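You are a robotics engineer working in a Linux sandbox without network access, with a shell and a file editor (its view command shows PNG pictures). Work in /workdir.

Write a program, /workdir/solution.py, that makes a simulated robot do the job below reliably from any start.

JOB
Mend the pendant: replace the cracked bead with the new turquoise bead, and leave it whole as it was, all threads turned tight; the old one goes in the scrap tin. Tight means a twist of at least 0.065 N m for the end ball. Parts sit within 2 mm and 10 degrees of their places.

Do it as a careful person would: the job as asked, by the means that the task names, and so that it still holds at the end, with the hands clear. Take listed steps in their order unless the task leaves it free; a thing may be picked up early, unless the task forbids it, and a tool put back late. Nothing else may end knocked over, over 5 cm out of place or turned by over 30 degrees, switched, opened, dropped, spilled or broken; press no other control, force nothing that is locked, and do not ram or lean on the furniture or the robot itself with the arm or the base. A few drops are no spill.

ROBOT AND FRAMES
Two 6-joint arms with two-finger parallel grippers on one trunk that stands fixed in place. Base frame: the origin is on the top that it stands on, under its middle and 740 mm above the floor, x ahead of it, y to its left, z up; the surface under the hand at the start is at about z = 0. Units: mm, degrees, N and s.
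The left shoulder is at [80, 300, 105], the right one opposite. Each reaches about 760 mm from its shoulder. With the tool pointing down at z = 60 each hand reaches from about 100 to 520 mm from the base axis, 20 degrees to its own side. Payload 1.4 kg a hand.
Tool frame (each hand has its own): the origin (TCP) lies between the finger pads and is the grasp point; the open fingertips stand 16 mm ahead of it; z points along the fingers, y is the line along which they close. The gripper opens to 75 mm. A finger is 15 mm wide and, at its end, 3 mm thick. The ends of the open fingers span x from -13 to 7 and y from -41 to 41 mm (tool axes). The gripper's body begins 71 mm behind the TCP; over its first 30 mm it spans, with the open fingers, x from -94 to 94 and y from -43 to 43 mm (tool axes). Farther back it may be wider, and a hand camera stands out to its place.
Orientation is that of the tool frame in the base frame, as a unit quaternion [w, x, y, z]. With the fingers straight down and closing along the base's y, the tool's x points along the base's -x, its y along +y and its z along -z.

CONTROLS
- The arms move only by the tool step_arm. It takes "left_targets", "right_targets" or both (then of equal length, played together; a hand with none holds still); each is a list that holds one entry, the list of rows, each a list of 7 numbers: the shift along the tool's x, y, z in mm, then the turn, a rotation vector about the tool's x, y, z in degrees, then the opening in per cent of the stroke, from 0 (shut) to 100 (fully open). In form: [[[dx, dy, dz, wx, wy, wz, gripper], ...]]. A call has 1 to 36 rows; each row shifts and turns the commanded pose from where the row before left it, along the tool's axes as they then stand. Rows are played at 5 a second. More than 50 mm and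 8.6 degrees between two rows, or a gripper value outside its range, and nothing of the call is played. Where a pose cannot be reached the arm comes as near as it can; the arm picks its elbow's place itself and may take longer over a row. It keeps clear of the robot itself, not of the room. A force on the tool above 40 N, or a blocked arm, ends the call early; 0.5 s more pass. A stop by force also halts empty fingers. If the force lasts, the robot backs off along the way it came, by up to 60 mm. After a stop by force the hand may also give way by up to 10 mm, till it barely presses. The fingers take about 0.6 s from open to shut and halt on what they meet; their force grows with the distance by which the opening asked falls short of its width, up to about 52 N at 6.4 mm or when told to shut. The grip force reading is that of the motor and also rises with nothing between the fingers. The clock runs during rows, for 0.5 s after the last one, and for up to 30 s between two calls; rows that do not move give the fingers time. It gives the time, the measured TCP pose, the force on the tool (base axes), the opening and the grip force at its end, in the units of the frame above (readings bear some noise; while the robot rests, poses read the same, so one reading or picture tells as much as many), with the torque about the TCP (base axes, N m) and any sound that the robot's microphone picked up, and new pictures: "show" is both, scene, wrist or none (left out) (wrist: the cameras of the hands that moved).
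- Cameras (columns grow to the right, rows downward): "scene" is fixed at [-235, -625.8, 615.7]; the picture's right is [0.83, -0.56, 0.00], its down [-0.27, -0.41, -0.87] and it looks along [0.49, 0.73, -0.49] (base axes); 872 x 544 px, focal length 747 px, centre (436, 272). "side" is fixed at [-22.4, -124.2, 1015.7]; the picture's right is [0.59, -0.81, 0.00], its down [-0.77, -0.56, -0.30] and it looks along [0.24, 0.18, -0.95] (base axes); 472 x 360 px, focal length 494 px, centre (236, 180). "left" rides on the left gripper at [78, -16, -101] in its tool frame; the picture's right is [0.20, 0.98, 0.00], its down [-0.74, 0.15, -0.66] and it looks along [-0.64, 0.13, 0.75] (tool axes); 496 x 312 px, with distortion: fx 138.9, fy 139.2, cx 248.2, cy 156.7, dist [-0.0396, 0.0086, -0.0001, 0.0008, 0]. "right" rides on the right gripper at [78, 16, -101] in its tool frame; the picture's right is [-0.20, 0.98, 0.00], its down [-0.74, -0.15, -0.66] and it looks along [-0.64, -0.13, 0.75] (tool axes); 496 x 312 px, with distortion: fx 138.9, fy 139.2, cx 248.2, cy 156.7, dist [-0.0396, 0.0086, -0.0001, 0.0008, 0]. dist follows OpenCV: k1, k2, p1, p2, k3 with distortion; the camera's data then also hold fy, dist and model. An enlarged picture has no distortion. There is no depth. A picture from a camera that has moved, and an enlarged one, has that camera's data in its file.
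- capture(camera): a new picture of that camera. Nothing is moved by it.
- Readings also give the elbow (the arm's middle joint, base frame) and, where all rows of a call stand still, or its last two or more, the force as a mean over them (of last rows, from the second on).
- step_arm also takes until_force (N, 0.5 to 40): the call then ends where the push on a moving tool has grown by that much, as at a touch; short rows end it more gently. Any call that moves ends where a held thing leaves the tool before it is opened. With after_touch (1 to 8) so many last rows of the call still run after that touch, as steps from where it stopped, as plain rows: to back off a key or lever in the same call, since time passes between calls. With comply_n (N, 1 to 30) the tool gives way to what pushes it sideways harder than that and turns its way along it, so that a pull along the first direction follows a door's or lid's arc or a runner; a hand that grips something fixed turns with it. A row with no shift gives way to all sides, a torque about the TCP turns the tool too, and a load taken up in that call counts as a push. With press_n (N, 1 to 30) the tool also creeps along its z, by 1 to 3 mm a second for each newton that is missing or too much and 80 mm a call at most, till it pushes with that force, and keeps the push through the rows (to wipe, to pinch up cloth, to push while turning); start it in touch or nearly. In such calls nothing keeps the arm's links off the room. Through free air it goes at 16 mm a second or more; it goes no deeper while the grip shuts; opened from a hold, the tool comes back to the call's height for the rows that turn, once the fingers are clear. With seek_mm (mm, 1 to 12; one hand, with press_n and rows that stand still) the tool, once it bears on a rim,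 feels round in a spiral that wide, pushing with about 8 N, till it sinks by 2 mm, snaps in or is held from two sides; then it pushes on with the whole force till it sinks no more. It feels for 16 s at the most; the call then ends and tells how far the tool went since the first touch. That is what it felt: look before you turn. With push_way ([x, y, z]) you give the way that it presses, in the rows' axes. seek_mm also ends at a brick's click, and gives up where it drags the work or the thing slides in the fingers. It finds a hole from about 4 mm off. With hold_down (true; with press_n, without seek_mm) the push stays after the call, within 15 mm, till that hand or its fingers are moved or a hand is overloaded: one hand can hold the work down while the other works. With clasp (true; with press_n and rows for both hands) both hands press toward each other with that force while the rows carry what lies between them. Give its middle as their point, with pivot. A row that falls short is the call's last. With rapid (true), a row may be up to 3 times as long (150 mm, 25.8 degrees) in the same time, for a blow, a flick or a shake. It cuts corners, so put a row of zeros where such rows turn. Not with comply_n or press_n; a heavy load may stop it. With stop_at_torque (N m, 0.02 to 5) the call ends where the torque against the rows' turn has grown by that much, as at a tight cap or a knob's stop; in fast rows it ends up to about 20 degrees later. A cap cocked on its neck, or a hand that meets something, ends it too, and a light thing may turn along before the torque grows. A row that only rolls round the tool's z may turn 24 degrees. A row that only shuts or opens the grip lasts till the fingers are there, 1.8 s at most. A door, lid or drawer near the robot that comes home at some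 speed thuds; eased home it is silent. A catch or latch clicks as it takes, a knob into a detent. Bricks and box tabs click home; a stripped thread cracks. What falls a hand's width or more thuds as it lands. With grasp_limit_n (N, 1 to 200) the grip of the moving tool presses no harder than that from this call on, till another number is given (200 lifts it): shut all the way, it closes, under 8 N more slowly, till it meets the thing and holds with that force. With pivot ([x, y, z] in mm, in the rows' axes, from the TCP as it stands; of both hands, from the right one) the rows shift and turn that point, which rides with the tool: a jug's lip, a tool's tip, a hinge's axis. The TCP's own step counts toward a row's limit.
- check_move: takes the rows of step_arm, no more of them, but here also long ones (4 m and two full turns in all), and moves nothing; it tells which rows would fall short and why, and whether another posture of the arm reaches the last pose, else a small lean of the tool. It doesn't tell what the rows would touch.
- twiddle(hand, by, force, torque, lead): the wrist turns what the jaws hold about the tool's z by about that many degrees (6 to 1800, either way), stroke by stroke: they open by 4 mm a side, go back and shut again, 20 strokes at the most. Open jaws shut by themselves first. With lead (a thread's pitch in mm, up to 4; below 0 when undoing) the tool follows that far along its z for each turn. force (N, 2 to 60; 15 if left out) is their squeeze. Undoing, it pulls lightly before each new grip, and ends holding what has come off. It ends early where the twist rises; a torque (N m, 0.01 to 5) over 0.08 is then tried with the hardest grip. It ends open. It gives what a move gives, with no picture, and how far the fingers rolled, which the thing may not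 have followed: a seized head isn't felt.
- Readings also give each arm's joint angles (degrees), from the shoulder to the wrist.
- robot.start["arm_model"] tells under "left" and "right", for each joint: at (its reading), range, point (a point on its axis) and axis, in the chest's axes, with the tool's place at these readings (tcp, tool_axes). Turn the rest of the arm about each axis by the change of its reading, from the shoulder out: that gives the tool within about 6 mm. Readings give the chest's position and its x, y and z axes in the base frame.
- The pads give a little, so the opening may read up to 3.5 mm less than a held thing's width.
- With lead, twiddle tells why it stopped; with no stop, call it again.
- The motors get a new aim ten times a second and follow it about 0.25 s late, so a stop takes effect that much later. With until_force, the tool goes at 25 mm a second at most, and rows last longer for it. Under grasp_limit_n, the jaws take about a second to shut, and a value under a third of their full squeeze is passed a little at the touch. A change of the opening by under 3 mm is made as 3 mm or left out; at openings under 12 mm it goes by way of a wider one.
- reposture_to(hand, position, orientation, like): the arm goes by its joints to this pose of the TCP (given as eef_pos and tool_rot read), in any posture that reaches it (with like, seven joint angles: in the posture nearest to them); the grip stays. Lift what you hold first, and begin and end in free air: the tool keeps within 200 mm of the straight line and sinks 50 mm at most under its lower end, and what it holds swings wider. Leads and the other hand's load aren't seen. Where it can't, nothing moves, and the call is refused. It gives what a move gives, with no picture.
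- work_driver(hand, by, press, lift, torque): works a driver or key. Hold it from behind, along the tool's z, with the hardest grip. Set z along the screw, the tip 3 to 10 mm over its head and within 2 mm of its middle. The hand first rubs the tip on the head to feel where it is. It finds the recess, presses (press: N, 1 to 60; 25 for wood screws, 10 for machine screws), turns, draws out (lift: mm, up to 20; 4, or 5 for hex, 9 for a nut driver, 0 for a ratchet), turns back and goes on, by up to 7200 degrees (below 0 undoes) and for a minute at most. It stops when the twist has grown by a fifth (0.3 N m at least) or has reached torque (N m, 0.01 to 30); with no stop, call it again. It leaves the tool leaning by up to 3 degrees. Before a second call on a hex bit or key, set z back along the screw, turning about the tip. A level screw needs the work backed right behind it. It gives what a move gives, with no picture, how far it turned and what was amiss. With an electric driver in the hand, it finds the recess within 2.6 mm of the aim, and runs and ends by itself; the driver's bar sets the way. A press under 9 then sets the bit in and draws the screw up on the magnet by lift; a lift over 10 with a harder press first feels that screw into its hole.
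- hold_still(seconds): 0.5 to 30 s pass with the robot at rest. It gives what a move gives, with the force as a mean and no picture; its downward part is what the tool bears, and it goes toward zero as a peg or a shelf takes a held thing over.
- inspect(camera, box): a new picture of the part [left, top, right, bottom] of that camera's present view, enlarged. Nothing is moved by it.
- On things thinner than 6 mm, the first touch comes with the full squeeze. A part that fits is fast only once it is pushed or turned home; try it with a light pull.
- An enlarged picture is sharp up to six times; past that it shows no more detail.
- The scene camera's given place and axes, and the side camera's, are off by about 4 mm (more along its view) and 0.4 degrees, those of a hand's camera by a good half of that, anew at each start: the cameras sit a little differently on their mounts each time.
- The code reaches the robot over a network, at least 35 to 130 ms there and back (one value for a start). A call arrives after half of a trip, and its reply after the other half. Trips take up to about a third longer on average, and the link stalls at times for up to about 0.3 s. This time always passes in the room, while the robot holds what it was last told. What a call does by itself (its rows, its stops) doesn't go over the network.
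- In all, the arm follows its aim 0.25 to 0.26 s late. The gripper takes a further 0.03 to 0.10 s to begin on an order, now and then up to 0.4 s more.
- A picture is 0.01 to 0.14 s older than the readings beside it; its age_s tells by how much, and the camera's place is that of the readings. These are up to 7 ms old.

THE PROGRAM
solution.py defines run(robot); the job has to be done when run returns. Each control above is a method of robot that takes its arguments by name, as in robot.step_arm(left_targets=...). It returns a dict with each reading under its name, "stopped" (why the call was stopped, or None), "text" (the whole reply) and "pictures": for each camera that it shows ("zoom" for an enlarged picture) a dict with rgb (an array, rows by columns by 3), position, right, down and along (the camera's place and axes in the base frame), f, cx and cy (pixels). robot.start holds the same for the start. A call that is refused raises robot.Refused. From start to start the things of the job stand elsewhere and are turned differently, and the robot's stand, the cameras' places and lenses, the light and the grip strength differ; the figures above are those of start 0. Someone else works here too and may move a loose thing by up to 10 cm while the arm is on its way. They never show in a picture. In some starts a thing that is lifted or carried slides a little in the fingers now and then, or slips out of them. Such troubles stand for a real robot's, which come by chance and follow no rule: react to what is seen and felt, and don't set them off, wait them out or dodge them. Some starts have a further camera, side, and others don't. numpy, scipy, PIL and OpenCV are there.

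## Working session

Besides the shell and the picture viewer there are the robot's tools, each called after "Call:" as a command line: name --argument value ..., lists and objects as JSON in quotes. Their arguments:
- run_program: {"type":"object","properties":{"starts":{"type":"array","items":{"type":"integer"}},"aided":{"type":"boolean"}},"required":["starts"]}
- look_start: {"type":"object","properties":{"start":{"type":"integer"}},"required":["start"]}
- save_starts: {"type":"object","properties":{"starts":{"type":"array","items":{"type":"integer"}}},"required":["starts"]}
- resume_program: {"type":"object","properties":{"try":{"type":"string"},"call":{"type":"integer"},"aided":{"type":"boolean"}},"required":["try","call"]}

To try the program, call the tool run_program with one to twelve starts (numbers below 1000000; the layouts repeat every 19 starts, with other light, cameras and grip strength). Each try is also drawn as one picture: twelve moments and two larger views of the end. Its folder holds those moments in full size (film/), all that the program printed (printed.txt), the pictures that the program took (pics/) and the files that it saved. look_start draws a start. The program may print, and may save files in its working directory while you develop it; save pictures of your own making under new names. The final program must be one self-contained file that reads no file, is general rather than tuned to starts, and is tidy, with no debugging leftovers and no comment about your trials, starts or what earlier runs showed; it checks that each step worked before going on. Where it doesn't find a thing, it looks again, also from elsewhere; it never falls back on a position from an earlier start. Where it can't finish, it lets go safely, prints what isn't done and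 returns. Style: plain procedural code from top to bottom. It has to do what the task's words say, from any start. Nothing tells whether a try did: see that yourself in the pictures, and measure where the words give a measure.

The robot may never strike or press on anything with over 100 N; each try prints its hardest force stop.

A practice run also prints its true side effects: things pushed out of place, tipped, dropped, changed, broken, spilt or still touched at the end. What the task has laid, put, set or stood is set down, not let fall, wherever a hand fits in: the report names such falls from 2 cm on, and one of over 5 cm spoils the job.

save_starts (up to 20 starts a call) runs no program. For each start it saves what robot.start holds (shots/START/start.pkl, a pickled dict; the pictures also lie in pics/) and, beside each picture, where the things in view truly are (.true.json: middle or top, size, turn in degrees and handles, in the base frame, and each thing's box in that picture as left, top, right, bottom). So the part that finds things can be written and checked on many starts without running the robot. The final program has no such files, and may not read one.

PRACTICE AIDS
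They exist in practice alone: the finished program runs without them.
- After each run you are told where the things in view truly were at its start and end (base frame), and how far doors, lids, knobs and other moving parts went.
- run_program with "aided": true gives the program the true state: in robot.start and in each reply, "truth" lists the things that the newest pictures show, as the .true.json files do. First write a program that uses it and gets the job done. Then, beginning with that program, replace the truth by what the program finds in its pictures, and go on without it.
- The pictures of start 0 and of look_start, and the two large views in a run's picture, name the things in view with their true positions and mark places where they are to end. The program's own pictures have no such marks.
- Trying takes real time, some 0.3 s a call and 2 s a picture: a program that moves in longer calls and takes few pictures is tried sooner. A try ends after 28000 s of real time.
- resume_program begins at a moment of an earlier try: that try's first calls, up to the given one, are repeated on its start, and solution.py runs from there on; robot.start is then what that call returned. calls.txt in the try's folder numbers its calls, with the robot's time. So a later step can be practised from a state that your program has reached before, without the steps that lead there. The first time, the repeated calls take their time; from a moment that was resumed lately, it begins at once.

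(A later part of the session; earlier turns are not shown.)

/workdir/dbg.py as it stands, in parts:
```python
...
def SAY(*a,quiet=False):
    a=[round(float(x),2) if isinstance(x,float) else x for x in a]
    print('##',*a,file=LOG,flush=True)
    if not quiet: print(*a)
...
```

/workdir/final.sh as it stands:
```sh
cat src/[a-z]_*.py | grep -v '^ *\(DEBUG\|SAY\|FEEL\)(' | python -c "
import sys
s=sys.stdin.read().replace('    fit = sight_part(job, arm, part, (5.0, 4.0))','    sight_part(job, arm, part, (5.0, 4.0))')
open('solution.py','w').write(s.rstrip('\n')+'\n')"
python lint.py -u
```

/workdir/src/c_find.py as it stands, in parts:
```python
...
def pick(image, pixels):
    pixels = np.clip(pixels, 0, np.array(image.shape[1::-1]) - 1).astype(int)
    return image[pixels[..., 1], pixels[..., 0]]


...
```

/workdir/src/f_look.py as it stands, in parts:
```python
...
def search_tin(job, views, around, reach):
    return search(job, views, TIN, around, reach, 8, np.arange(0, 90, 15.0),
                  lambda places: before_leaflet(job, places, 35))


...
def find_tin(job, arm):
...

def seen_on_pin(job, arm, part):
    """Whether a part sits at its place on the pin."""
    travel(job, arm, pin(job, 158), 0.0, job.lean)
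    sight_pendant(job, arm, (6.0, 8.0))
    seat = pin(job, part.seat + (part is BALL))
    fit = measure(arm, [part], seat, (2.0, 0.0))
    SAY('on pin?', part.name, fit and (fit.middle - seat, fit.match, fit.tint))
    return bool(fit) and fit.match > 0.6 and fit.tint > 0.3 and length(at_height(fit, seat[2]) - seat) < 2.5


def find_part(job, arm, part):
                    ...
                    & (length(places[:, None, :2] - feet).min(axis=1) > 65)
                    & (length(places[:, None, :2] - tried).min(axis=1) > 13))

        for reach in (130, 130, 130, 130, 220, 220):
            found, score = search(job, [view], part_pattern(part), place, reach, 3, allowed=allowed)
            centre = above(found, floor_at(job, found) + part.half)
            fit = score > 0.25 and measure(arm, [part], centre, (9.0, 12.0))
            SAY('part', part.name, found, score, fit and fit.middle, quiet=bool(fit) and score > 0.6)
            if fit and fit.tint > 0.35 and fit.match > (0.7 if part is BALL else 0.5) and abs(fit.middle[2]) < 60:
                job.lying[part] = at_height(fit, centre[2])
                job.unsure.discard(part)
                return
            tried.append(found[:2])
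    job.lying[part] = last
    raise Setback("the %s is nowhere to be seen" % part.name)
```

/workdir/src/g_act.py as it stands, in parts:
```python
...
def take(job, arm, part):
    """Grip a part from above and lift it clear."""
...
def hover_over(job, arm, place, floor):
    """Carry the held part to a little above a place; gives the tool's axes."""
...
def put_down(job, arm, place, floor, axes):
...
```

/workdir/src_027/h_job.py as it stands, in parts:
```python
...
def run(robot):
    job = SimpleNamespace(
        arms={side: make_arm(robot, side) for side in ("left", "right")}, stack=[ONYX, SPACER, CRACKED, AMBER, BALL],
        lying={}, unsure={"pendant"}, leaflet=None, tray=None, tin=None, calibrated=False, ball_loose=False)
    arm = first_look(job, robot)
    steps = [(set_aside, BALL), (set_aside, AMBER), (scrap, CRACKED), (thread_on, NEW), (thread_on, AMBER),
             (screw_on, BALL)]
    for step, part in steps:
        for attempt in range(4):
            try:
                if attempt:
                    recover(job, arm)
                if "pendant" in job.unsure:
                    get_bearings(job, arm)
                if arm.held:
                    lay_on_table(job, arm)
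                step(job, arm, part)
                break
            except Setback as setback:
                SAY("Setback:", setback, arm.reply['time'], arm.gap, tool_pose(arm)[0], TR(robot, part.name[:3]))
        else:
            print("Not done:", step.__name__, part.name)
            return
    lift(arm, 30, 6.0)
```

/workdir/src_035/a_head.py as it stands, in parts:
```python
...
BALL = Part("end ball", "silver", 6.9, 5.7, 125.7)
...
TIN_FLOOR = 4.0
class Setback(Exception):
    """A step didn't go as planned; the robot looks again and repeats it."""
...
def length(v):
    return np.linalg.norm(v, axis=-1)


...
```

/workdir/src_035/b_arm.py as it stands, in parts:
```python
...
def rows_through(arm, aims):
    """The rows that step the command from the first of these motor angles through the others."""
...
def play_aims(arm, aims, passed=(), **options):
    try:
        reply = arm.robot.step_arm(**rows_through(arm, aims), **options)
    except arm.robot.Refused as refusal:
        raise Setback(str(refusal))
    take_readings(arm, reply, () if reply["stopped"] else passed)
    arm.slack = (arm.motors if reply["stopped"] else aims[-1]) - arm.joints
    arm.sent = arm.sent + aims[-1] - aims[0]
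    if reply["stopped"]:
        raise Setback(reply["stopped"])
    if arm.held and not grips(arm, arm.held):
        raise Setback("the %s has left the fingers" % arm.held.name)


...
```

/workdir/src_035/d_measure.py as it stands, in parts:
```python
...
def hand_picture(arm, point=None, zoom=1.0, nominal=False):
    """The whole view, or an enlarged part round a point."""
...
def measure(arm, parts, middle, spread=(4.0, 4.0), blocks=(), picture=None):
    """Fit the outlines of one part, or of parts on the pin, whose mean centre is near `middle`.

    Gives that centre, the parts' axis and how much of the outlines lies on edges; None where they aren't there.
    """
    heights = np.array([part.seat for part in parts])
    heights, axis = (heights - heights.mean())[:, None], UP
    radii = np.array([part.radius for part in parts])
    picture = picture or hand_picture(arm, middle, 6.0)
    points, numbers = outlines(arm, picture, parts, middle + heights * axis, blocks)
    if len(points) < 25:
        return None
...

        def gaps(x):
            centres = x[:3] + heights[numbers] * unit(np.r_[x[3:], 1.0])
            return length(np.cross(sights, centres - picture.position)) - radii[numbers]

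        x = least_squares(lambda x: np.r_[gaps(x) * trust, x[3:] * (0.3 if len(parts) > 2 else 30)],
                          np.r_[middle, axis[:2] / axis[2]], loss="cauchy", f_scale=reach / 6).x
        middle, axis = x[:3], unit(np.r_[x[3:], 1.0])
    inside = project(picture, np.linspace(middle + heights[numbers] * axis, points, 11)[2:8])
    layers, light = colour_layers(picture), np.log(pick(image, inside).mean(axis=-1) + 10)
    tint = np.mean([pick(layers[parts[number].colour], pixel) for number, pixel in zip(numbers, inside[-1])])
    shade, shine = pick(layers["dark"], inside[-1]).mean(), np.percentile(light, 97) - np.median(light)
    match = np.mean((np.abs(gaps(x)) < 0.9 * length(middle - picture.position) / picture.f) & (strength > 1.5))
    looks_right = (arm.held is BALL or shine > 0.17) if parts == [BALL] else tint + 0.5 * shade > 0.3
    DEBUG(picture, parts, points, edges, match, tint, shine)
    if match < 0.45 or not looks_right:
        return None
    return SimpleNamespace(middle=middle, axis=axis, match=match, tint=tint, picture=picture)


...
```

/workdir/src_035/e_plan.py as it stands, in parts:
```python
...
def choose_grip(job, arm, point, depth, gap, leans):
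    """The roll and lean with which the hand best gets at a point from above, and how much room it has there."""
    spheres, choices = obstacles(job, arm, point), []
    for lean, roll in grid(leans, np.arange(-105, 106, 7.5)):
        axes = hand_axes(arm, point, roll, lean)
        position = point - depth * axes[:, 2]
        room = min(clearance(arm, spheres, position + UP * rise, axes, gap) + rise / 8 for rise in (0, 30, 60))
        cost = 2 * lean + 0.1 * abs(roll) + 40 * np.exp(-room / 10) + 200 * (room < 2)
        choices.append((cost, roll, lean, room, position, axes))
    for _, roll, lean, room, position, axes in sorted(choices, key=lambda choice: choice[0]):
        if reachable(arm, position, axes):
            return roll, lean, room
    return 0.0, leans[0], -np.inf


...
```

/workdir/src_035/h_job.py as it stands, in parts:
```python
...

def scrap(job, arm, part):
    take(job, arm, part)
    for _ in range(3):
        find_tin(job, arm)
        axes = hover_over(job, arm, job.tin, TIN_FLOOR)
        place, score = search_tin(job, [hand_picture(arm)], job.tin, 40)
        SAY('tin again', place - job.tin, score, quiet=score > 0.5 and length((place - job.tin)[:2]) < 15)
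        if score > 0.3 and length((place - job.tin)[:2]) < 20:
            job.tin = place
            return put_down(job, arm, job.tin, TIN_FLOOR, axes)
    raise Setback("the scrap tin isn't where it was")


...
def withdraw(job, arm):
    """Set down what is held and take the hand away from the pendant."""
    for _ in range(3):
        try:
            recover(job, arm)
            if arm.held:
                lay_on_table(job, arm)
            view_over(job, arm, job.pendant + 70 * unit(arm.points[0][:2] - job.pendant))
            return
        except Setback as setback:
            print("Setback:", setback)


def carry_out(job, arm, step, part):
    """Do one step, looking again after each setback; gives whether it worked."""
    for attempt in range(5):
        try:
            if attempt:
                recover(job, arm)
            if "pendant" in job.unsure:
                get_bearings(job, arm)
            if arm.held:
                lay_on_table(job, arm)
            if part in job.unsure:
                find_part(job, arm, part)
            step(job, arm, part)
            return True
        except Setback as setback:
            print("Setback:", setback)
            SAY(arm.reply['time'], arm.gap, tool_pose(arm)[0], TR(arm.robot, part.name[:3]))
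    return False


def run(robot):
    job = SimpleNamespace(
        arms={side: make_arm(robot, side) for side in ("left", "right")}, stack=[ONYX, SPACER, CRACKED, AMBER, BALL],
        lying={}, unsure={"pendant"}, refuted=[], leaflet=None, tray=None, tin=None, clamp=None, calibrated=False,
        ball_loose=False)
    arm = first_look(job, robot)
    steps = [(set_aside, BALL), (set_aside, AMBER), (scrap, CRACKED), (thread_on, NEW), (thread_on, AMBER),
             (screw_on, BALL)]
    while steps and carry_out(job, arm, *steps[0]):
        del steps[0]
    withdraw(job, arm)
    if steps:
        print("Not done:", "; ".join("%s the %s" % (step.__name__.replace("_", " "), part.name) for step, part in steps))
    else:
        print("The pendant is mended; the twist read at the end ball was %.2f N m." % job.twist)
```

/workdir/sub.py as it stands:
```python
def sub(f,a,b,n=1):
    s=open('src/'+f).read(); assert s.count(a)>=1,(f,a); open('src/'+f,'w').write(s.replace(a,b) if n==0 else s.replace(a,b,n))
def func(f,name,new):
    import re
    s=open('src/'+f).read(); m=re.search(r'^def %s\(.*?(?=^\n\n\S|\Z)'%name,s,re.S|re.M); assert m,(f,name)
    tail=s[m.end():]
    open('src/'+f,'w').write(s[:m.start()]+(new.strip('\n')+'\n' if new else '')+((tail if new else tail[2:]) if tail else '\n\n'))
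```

View /workdir/tmp/a.png

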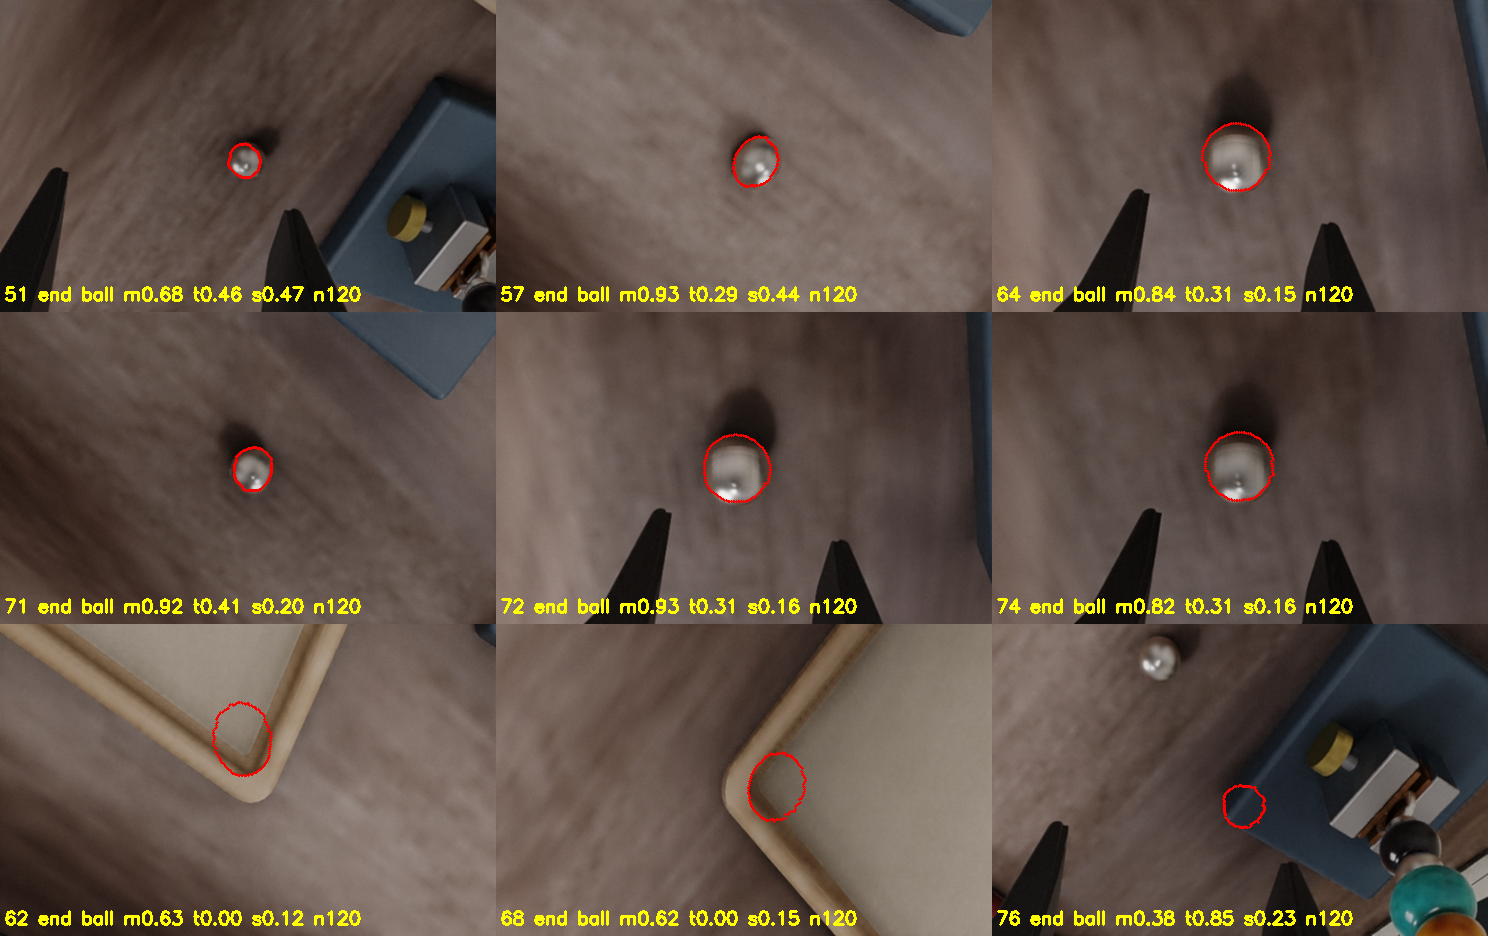

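```bash
cd /workdir && cat > /tmp/sh.py <<'E'
import glob,re,cv2,numpy as np,pickle
R=[]
for d in sorted(glob.glob('runs/03[3456]_*')):
    for l in open(d+'/moves.txt'):
        m=re.match(r'\s+ballfit (\d+) m(\S+) t(\S+) s(\S+) n(\d+) (held)?',l)
        if not m or m[6] or int(m[5])<60: continue
        f=f'{d}/fit{int(m[1]):03d}.png'; im=cv2.imread(f)
        if im is None: continue
        red=(im[...,2]==255)&(im[...,1]==0)&(im[...,0]==0); p=np.argwhere(red)[:,::-1].astype(np.float32)
        if len(p)<20: continue
        (cx,cy),(a,b),t=cv2.fitEllipse(p)
        g=cv2.GaussianBlur(cv2.inpaint(im,red.astype(np.uint8),2,cv2.INPAINT_TELEA).astype(np.float32),(0,0),.7).mean(2)
        an=np.arange(120)*np.pi/60; u=np.c_[a/2*np.cos(an),b/2*np.sin(an)]@np.array([[np.cos(np.radians(t)),np.sin(np.radians(t))],[-np.sin(np.radians(t)),np.cos(np.radians(t))]])
        q=(np.array([cx,cy])+np.linspace(0,1,11)[:,None,None]*u).astype(int); L=np.log(g[q[...,1].clip(0,311),q[...,0].clip(0,495)]+10)
        R.append((d[5:],int(m[1]),float(m[2]),float(m[3]),float(m[4]),L,cx,cy))
pickle.dump(R,open('/tmp/R.pkl','wb')); print(len(R))
for r in sorted(R,key=lambda r:r[4]):
    L=r[5]
    if r[2]>=0.45 and r[4]<0.3: print(r[0],r[1],'m',r[2],'t',r[3],'s',r[4],'| 2:9 99-50 %.2f  98-20 %.2f  95-5 %.2f  2:10 99-50 %.2f'%(np.percentile(L[2:9],99)-np.median(L[2:9]),np.percentile(L[2:9],98)-np.percentile(L[2:9],20),np.percentile(L[2:9],95)-np.percentile(L[2:9],5),np.percentile(L[2:10],99)-np.median(L[2:10])))
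E
python /tmp/sh.py
```

```text
291
035_start44 54 m 0.5 t 0.96 s 0.01 | 2:9 99-50 0.02  98-20 0.03  95-5 0.12  2:10 99-50 0.03
035_start61 61 m 0.48 t 0.93 s 0.01 | 2:9 99-50 0.02  98-20 0.05  95-5 0.10  2:10 99-50 0.02
035_start61 104 m 0.53 t 0.92 s 0.01 | 2:9 99-50 0.01  98-20 0.06  95-5 0.10  2:10 99-50 0.02
035_start44 56 m 0.58 t 0.95 s 0.02 | 2:9 99-50 0.02  98-20 0.03  95-5 0.14  2:10 99-50 0.02
035_start61 62 m 0.47 t 0.91 s 0.02 | 2:9 99-50 0.02  98-20 0.06  95-5 0.11  2:10 99-50 0.02
035_start61 84 m 0.58 t 0.64 s 0.02 | 2:9 99-50 0.02  98-20 0.12  95-5 0.34  2:10 99-50 0.02
035_start61 85 m 0.51 t 1.0 s 0.02 | 2:9 99-50 0.07  98-20 0.05  95-5 0.05  2:10 99-50 0.07
035_start61 105 m 0.48 t 0.9 s 0.02 | 2:9 99-50 0.02  98-20 0.08  95-5 0.13  2:10 99-50 0.03
036_start49 55 m 0.53 t 1.0 s 0.02 | 2:9 99-50 0.02  98-20 0.03  95-5 0.10  2:10 99-50 0.03
036_start49 57 m 0.51 t 0.97 s 0.02 | 2:9 99-50 0.03  98-20 0.06  95-5 0.11  2:10 99-50 0.03
035_start34 49 m 0.55 t 1.0 s 0.03 | 2:9 99-50 0.05  98-20 0.04  95-5 0.13  2:10 99-50 0.05
035_start34 51 m 0.57 t 0.49 s 0.03 | 2:9 99-50 0.03  98-20 0.06  95-5 0.14  2:10 99-50 0.05
035_start38 54 m 0.51 t 0.0 s 0.03 | 2:9 99-50 0.05  98-20 0.06  95-5 0.14  2:10 99-50 0.05
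035_start44 53 m 0.53 t 1.0 s 0.03 | 2:9 99-50 0.05  98-20 0.05  95-5 0.14  2:10 99-50 0.05
035_start61 70 m 0.47 t 0.1 s 0.03 | 2:9 99-50 0.04  98-20 0.06  95-5 0.06  2:10 99-50 0.04
035_start61 83 m 0.55 t 1.0 s 0.03 | 2:9 99-50 0.03  98-20 0.04  95-5 0.14  2:10 99-50 0.03
035_start61 88 m 0.56 t 0.27 s 0.03 | 2:9 99-50 0.03  98-20 0.20  95-5 1.38  2:10 99-50 0.04
035_start61 89 m 0.6 t 0.53 s 0.03 | 2:9 99-50 0.09  98-20 0.96  95-5 1.46  2:10 99-50 0.14
035_start61 102 m 0.62 t 0.05 s 0.03 | 2:9 99-50 0.04  98-20 0.07  95-5 0.11  2:10 99-50 0.04
035_start61 110 m 0.62 t 0.1 s 0.03 | 2:9 99-50 0.05  98-20 0.06  95-5 0.06  2:10 99-50 0.05
036_start49 54 m 0.51 t 1.0 s 0.03 | 2:9 99-50 0.05  98-20 0.04  95-5 0.23  2:10 99-50 0.05
035_start35 48 m 0.54 t 0.0 s 0.04 | 2:9 99-50 0.11  98-20 0.11  95-5 0.11  2:10 99-50 0.12
035_start61 60 m 0.49 t 0.12 s 0.04 | 2:9 99-50 0.05  98-20 0.07  95-5 0.10  2:10 99-50 0.05
035_start61 74 m 0.48 t 0.15 s 0.04 | 2:9 99-50 0.05  98-20 0.06  95-5 0.07  2:10 99-50 0.05
035_start61 92 m 0.49 t 0.93 s 0.04 | 2:9 99-50 0.06  98-20 0.18  95-5 0.33  2:10 99-50 0.06
035_start61 103 m 0.54 t 0.11 s 0.04 | 2:9 99-50 0.05  98-20 0.07  95-5 0.09  2:10 99-50 0.05
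035_start61 112 m 0.51 t 0.07 s 0.04 | 2:9 99-50 0.05  98-20 0.06  95-5 0.07  2:10 99-50 0.05
035_start61 68 m 0.5 t 0.08 s 0.05 | 2:9 99-50 0.05  98-20 0.06  95-5 0.08  2:10 99-50 0.05
035_start61 87 m 0.64 t 0.42 s 0.05 | 2:9 99-50 0.09  98-20 1.05  95-5 1.49  2:10 99-50 0.11
035_start61 108 m 0.53 t 0.0 s 0.05 | 2:9 99-50 0.06  98-20 0.08  95-5 0.11  2:10 99-50 0.07
035_start61 111 m 0.47 t 0.09 s 0.05 | 2:9 99-50 0.06  98-20 0.08  95-5 0.08  2:10 99-50 0.06
035_start63 52 m 0.54 t 0.0 s 0.05 | 2:9 99-50 0.11  98-20 0.10  95-5 0.09  2:10 99-50 0.13
036_start39 58 m 0.49 t 0.0 s 0.05 | 2:9 99-50 0.07  98-20 0.11  95-5 0.15  2:10 99-50 0.08
036_start43 50 m 0.5 t 0.06 s 0.05 | 2:9 99-50 0.06  98-20 0.08  95-5 0.09  2:10 99-50 0.08
036_start51 52 m 0.5 t 0.37 s 0.05 | 2:9 99-50 0.06  98-20 0.07  95-5 0.08  2:10 99-50 0.06
035_start61 64 m 0.58 t 1.0 s 0.06 | 2:9 99-50 0.08  98-20 0.21  95-5 0.70  2:10 99-50 0.08
035_start61 76 m 0.46 t 0.39 s 0.06 | 2:9 99-50 0.07  98-20 0.08  95-5 0.09  2:10 99-50 0.18
035_start34 52 m 0.59 t 0.35 s 0.07 | 2:9 99-50 0.09  98-20 0.14  95-5 0.33  2:10 99-50 0.10
035_start61 86 m 0.58 t 0.0 s 0.07 | 2:9 99-50 0.10  98-20 0.14  95-5 0.14  2:10 99-50 0.10
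036_start39 59 m 0.53 t 1.0 s 0.07 | 2:9 99-50 0.08  98-20 0.08  95-5 0.07  2:10 99-50 0.08
035_start36 54 m 0.46 t 0.09 s 0.08 | 2:9 99-50 0.09  98-20 0.18  95-5 0.26  2:10 99-50 0.10
035_start44 55 m 0.5 t 1.0 s 0.08 | 2:9 99-50 0.09  98-20 0.13  95-5 0.18  2:10 99-50 0.09
035_start61 80 m 0.55 t 0.0 s 0.08 | 2:9 99-50 0.08  98-20 0.12  95-5 0.38  2:10 99-50 0.09
035_start33 48 m 0.5 t 0.0 s 0.09 | 2:9 99-50 0.11  98-20 0.14  95-5 0.16  2:10 99-50 0.11
035_start33 50 m 0.68 t 0.0 s 0.09 | 2:9 99-50 0.10  98-20 0.14  95-5 0.15  2:10 99-50 0.10
035_start61 72 m 0.55 t 1.0 s 0.09 | 2:9 99-50 0.11  98-20 0.85  95-5 0.97  2:10 99-50 0.12
035_start61 97 m 0.61 t 0.0 s 0.09 | 2:9 99-50 0.14  98-20 0.17  95-5 0.17  2:10 99-50 0.15
036_start39 66 m 0.54 t 0.85 s 0.09 | 2:9 99-50 0.24  98-20 0.24  95-5 0.21  2:10 99-50 0.24
035_start61 107 m 0.72 t 1.0 s 0.1 | 2:9 99-50 0.08  98-20 0.28  95-5 0.72  2:10 99-50 0.08
035_start37 52 m 0.56 t 0.27 s 0.11 | 2:9 99-50 0.12  98-20 0.21  95-5 0.29  2:10 99-50 0.12
035_start61 57 m 0.57 t 0.0 s 0.12 | 2:9 99-50 0.16  98-20 0.20  95-5 0.21  2:10 99-50 0.15
035_start61 101 m 0.59 t 0.0 s 0.12 | 2:9 99-50 0.17  98-20 0.21  95-5 0.22  2:10 99-50 0.16
036_start39 62 m 0.63 t 0.0 s 0.12 | 2:9 99-50 0.12  98-20 0.35  95-5 0.56  2:10 99-50 0.13
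036_start39 78 m 0.62 t 0.0 s 0.12 | 2:9 99-50 0.16  98-20 0.32  95-5 0.53  2:10 99-50 0.18
035_start41 50 m 0.57 t 0.0 s 0.14 | 2:9 99-50 0.18  98-20 0.23  95-5 0.25  2:10 99-50 0.19
035_start46 52 m 0.54 t 0.0 s 0.15 | 2:9 99-50 0.17  98-20 0.23  95-5 0.25  2:10 99-50 0.20
036_start39 64 m 0.84 t 0.31 s 0.15 | 2:9 99-50 0.51  98-20 0.59  95-5 0.88  2:10 99-50 0.58
036_start39 68 m 0.62 t 0.0 s 0.15 | 2:9 99-50 0.17  98-20 0.35  95-5 0.56  2:10 99-50 0.19
036_start39 81 m 0.87 t 0.31 s 0.15 | 2:9 99-50 0.55  98-20 0.63  95-5 0.85  2:10 99-50 0.61
036_start39 72 m 0.93 t 0.31 s 0.16 | 2:9 99-50 0.55  98-20 0.63  95-5 0.85  2:10 99-50 0.60
036_start39 74 m 0.82 t 0.31 s 0.16 | 2:9 99-50 0.54  98-20 0.56  95-5 0.84  2:10 99-50 0.59
035_start61 96 m 0.52 t 0.0 s 0.17 | 2:9 99-50 0.17  98-20 0.24  95-5 0.30  2:10 99-50 0.17
036_start49 65 m 0.89 t 0.65 s 0.18 | 2:9 99-50 0.25  98-20 0.49  95-5 0.79  2:10 99-50 0.29
035_start35 16 m 0.82 t 0.77 s 0.19 | 2:9 99-50 0.31  98-20 0.46  95-5 0.57  2:10 99-50 0.31
036_start39 80 m 0.8 t 0.35 s 0.19 | 2:9 99-50 0.51  98-20 0.67  95-5 0.80  2:10 99-50 0.54
036_start39 71 m 0.92 t 0.41 s 0.2 | 2:9 99-50 0.49  98-20 0.63  95-5 0.82  2:10 99-50 0.52
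036_start39 16 m 0.93 t 0.27 s 0.21 | 2:9 99-50 0.55  98-20 0.62  95-5 0.89  2:10 99-50 0.65
036_start45 16 m 0.91 t 0.98 s 0.21 | 2:9 99-50 0.39  98-20 0.52  95-5 0.68  2:10 99-50 0.40
036_start50 16 m 0.78 t 0.64 s 0.21 | 2:9 99-50 0.44  98-20 0.62  95-5 0.80  2:10 99-50 0.54
036_start49 52 m 0.45 t 0.0 s 0.23 | 2:9 99-50 0.30  98-20 0.32  95-5 0.33  2:10 99-50 0.35
035_start35 50 m 0.92 t 0.61 s 0.25 | 2:9 99-50 0.30  98-20 0.41  95-5 0.51  2:10 99-50 0.31
035_start35 49 m 0.98 t 0.43 s 0.26 | 2:9 99-50 0.32  98-20 0.46  95-5 0.56  2:10 99-50 0.34
036_start47 16 m 0.98 t 0.69 s 0.26 | 2:9 99-50 0.27  98-20 0.40  95-5 0.59  2:10 99-50 0.28
033_start21 49 m 0.85 t 0.57 s 0.27 | 2:9 99-50 0.47  98-20 0.59  95-5 0.89  2:10 99-50 0.47
036_start47 51 m 0.97 t 0.52 s 0.27 | 2:9 99-50 0.27  98-20 0.46  95-5 0.67  2:10 99-50 0.28
036_start50 53 m 0.92 t 0.78 s 0.28 | 2:9 99-50 0.45  98-20 0.75  95-5 1.23  2:10 99-50 0.53
```

```bash
cd /workdir && python - <<'E'
from sub import *
sub('d_measure.py','points, 11)[2:8])','points, 11)[2:9])')
sub('d_measure.py','zip(numbers, inside[-1])])','zip(numbers, inside[-2])])')
sub('d_measure.py','pick(layers["dark"], inside[-1]).mean(), np.percentile(light, 97)','pick(layers["dark"], inside[-2]).mean(), np.percentile(light, 99)')
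sub('d_measure.py','shine > 0.17','shine > 0.15')
sub('d_measure.py','return SimpleNamespace(middle=middle, axis=axis, match=match, tint=tint, picture=picture)',
 'distinct = match > 0.7 if parts == [BALL] else match > 0.55 and tint > 0.33\n    return SimpleNamespace(middle=middle, axis=axis, distinct=distinct, picture=picture)')
sub('d_measure.py',"Gives that centre, the parts' axis and how much of the outlines lies on edges; None where they aren't there.",
 "Gives that centre, the parts' axis and whether they are seen beyond doubt; None where they aren't there.")
sub('f_look.py',"fit and (fit.middle - seat, fit.match, fit.tint))","fit and (fit.middle - seat, fit.distinct))")
sub('f_look.py',"bool(fit) and fit.match > 0.6 and fit.tint > 0.3 and","bool(fit) and fit.distinct and")
sub('f_look.py',"if fit and fit.tint > 0.35 and fit.match > (0.7 if part is BALL else 0.5) and abs","if fit and fit.distinct and abs")
sub('f_look.py','''def seen_on_pin(''','''def sight_tin(job, arm):
    """Whether the tin is seen near its known place, which is then corrected."""
    place, score = search_tin(job, [hand_picture(arm)], job.tin, 40)
    SAY('tin again', place - job.tin, score, quiet=score > 0.5 and length((place - job.tin)[:2]) < 15)
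    near = score > 0.3 and length((place - job.tin)[:2]) < 20
    if near:
        job.tin = place
    return near


def seen_on_pin(''')
func('h_job.py','scrap','''
def scrap(job, arm, part):
    take(job, arm, part)
    for _ in range(3):
        find_tin(job, arm)
        axes = hover_over(job, arm, job.tin, TIN_FLOOR)
        if sight_tin(job, arm):
            put_down(job, arm, job.tin, TIN_FLOOR, axes)
            break
    if arm.held or not sight_tin(job, arm):
        raise Setback("the scrap tin isn't where it was")
''')
sub('e_plan.py','0.1 * abs(roll)','0.1 * abs(roll - job.roll)')
sub('h_job.py','''    """Do one step, looking again after each setback; gives whether it worked."""
    for attempt in range(5):
        try:
''','''    """Do one step; after each setback, look again and come at it from another side.  Gives whether it worked."""
    for attempt, roll in enumerate((0, 0, 45, -45, 80, -80)):
        job.roll = roll
        try:
''')
sub('h_job.py','except Setback as setback:','except (Setback, arm.robot.Refused) as setback:',0)
sub('b_arm.py','''    try:
        reply = arm.robot.step_arm(**rows_through(arm, aims), **options)
    except arm.robot.Refused as refusal:
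        raise Setback(str(refusal))
''','''    reply = arm.robot.step_arm(**rows_through(arm, aims), **options)
''')
sub('h_job.py','''        print("Not done:", "; ".join("%s the %s" % (step.__name__.replace("_", " "), part.name) for step, part in steps))
''','''        for step, part in steps:
            print("Not done:", step.__name__.replace("_", " "), "the", part.name)
''')
sub('h_job.py','''    if steps:
        for step, part in steps:
            print("Not done:", step.__name__.replace("_", " "), "the", part.name)
    else:
''','''    for step, part in steps:
        print("Not done:", step.__name__.replace("_", " "), "the", part.name)
    if not steps:
''')
sub('h_job.py','''        ball_loose=False)''','''        ball_loose=False, lean=0.0, roll=0.0, twist=0.0)''')
E
grep -n "\.match\|\.tint" src/*; sh final.sh; grep -h "tin again" runs/03[56]*/moves.txt | awk '{print $NF}' | sort -n | head -5; grep -h "^## part \(turq\|amber\)" runs/03[56]*/moves.txt | awk '{print $(NF-4), $(NF-3), $(NF-2), $(NF-1), $NF}' | head -0; grep -h "^## tight" runs/036*/moves.txt | cut -c1-150
```

```text
0.7
0.73
0.77
0.77
0.77
## tight 22 [0.04 0.11 0.07 0.07 0.06 0.03 0.05 0.12 0.1  0.22] 31.4 penda(144, 62, 63)y-112t0 end b(144, 62, 126)y-137t0
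## tight 4 [0.06 0.12 0.2  0.12] 31.8 penda(144, 62, 63)y-112t0 end b(144, 62, 126)y-150t0
## tight 26 [ 0.11  0.08  0.07  0.07 -0.05  0.01  0.15  0.11  0.14  0.24] 36.1 penda(151, 97, 63)y-101t0 end b(151, 97, 126)y-153t0
## tight 14 [ 0.11  0.1   0.11  0.11  0.09 -0.01  0.04  0.09  0.17  0.17] 37.6 penda(151, 97, 63)y-101t0 end b(151, 97, 126)y-158t0
## tight 18 [0.04 0.09 0.05 0.08 0.07 0.08 0.15 0.09 0.12 0.18] 32.3 penda(251, 89, 63)y-110t0 end b(251, 89, 126)y-117t0
## tight 5 [0.05 0.17 0.12 0.12 0.13] 32.6 penda(251, 89, 63)y-110t0 end b(251, 89, 126)y-130t0
## tight 17 [0.06 0.03 0.12 0.05 0.12 0.1  0.04 0.19 0.12 0.2 ] 30.5 penda(109, 39, 63)y-76t0 end b(109, 39, 126)y-103t0
## tight 5 [0.   0.07 0.12 0.17 0.2 ] 31.6 penda(109, 39, 63)y-76t0 end b(109, 39, 126)y-113t0
## tight 18 [0.02 0.05 0.07 0.11 0.12 0.09 0.12 0.11 0.12 0.13] 31.9 penda(80, -119, 63)y-85t0 end b(80, -119, 126)y-123t0
## tight 6 [0.08 0.   0.09 0.18 0.12 0.12] 31.6 penda(80, -119, 63)y-85t0 end b(80, -119, 126)y-128t0
## tight 21 [0.03 0.05 0.06 0.05 0.12 0.02 0.15 0.09 0.12 0.13] 36.8 penda(215, 25, 63)y-111t0 end b(215, 25, 126)y-75t0
## tight 3 [0.13 0.18 0.22] 34.5 penda(215, 25, 63)y-111t0 end b(215, 25, 126)y-84t0
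## tight 23 [ 0.05  0.03 -0.01  0.03  0.1   0.1   0.13  0.07  0.14  0.14] 34.1 penda(260, 36, 63)y-97t0 end b(260, 36, 126)y-79t0
## tight 6 [0.01 0.01 0.08 0.11 0.13 0.18] 37.6 penda(260, 36, 63)y-97t0 end b(260, 36, 126)y-95t0
## tight 17 [0.05 0.07 0.11 0.07 0.15 0.08 0.12 0.1  0.1  0.22] 39.2 penda(146, 58, 63)y-69t0 end b(146, 58, 126)y-103t0
## tight 6 [0.   0.03 0.11 0.11 0.19 0.15] 35.6 penda(146, 58, 63)y-69t0 end b(146, 58, 126)y-116t0
## tight 17 [0.08 0.04 0.05 0.02 0.09 0.05 0.1  0.19 0.1  0.12] 32.6 penda(131, 69, 63)y-64t0 end b(131, 69, 126)y-105t0
## tight 5 [0.   0.06 0.14 0.22 0.23] 36.2 penda(131, 69, 63)y-64t0 end b(131, 69, 126)y-114t0
## tight 16 [0.05 0.05 0.08 0.05 0.04 0.07 0.11 0.13 0.08 0.17] 35.4 penda(116, 39, 63)y-113t0 end b(116, 39, 126)y-145t0
## tight 5 [0.   0.09 0.15 0.19 0.17] 36.9 penda(116, 39, 63)y-113t0 end b(116, 39, 126)y-158t0
## tight 16 [0.03 0.09 0.1  0.14 0.03 0.11 0.1  0.13 0.08 0.16] 35.3 penda(434, 159, 63)y141t0 end b(434, 159, 126)y100t0
## tight 4 [0.1  0.09 0.12 0.22] 36.9 penda(434, 159, 63)y141t0 end b(434, 159, 126)y82t0
```

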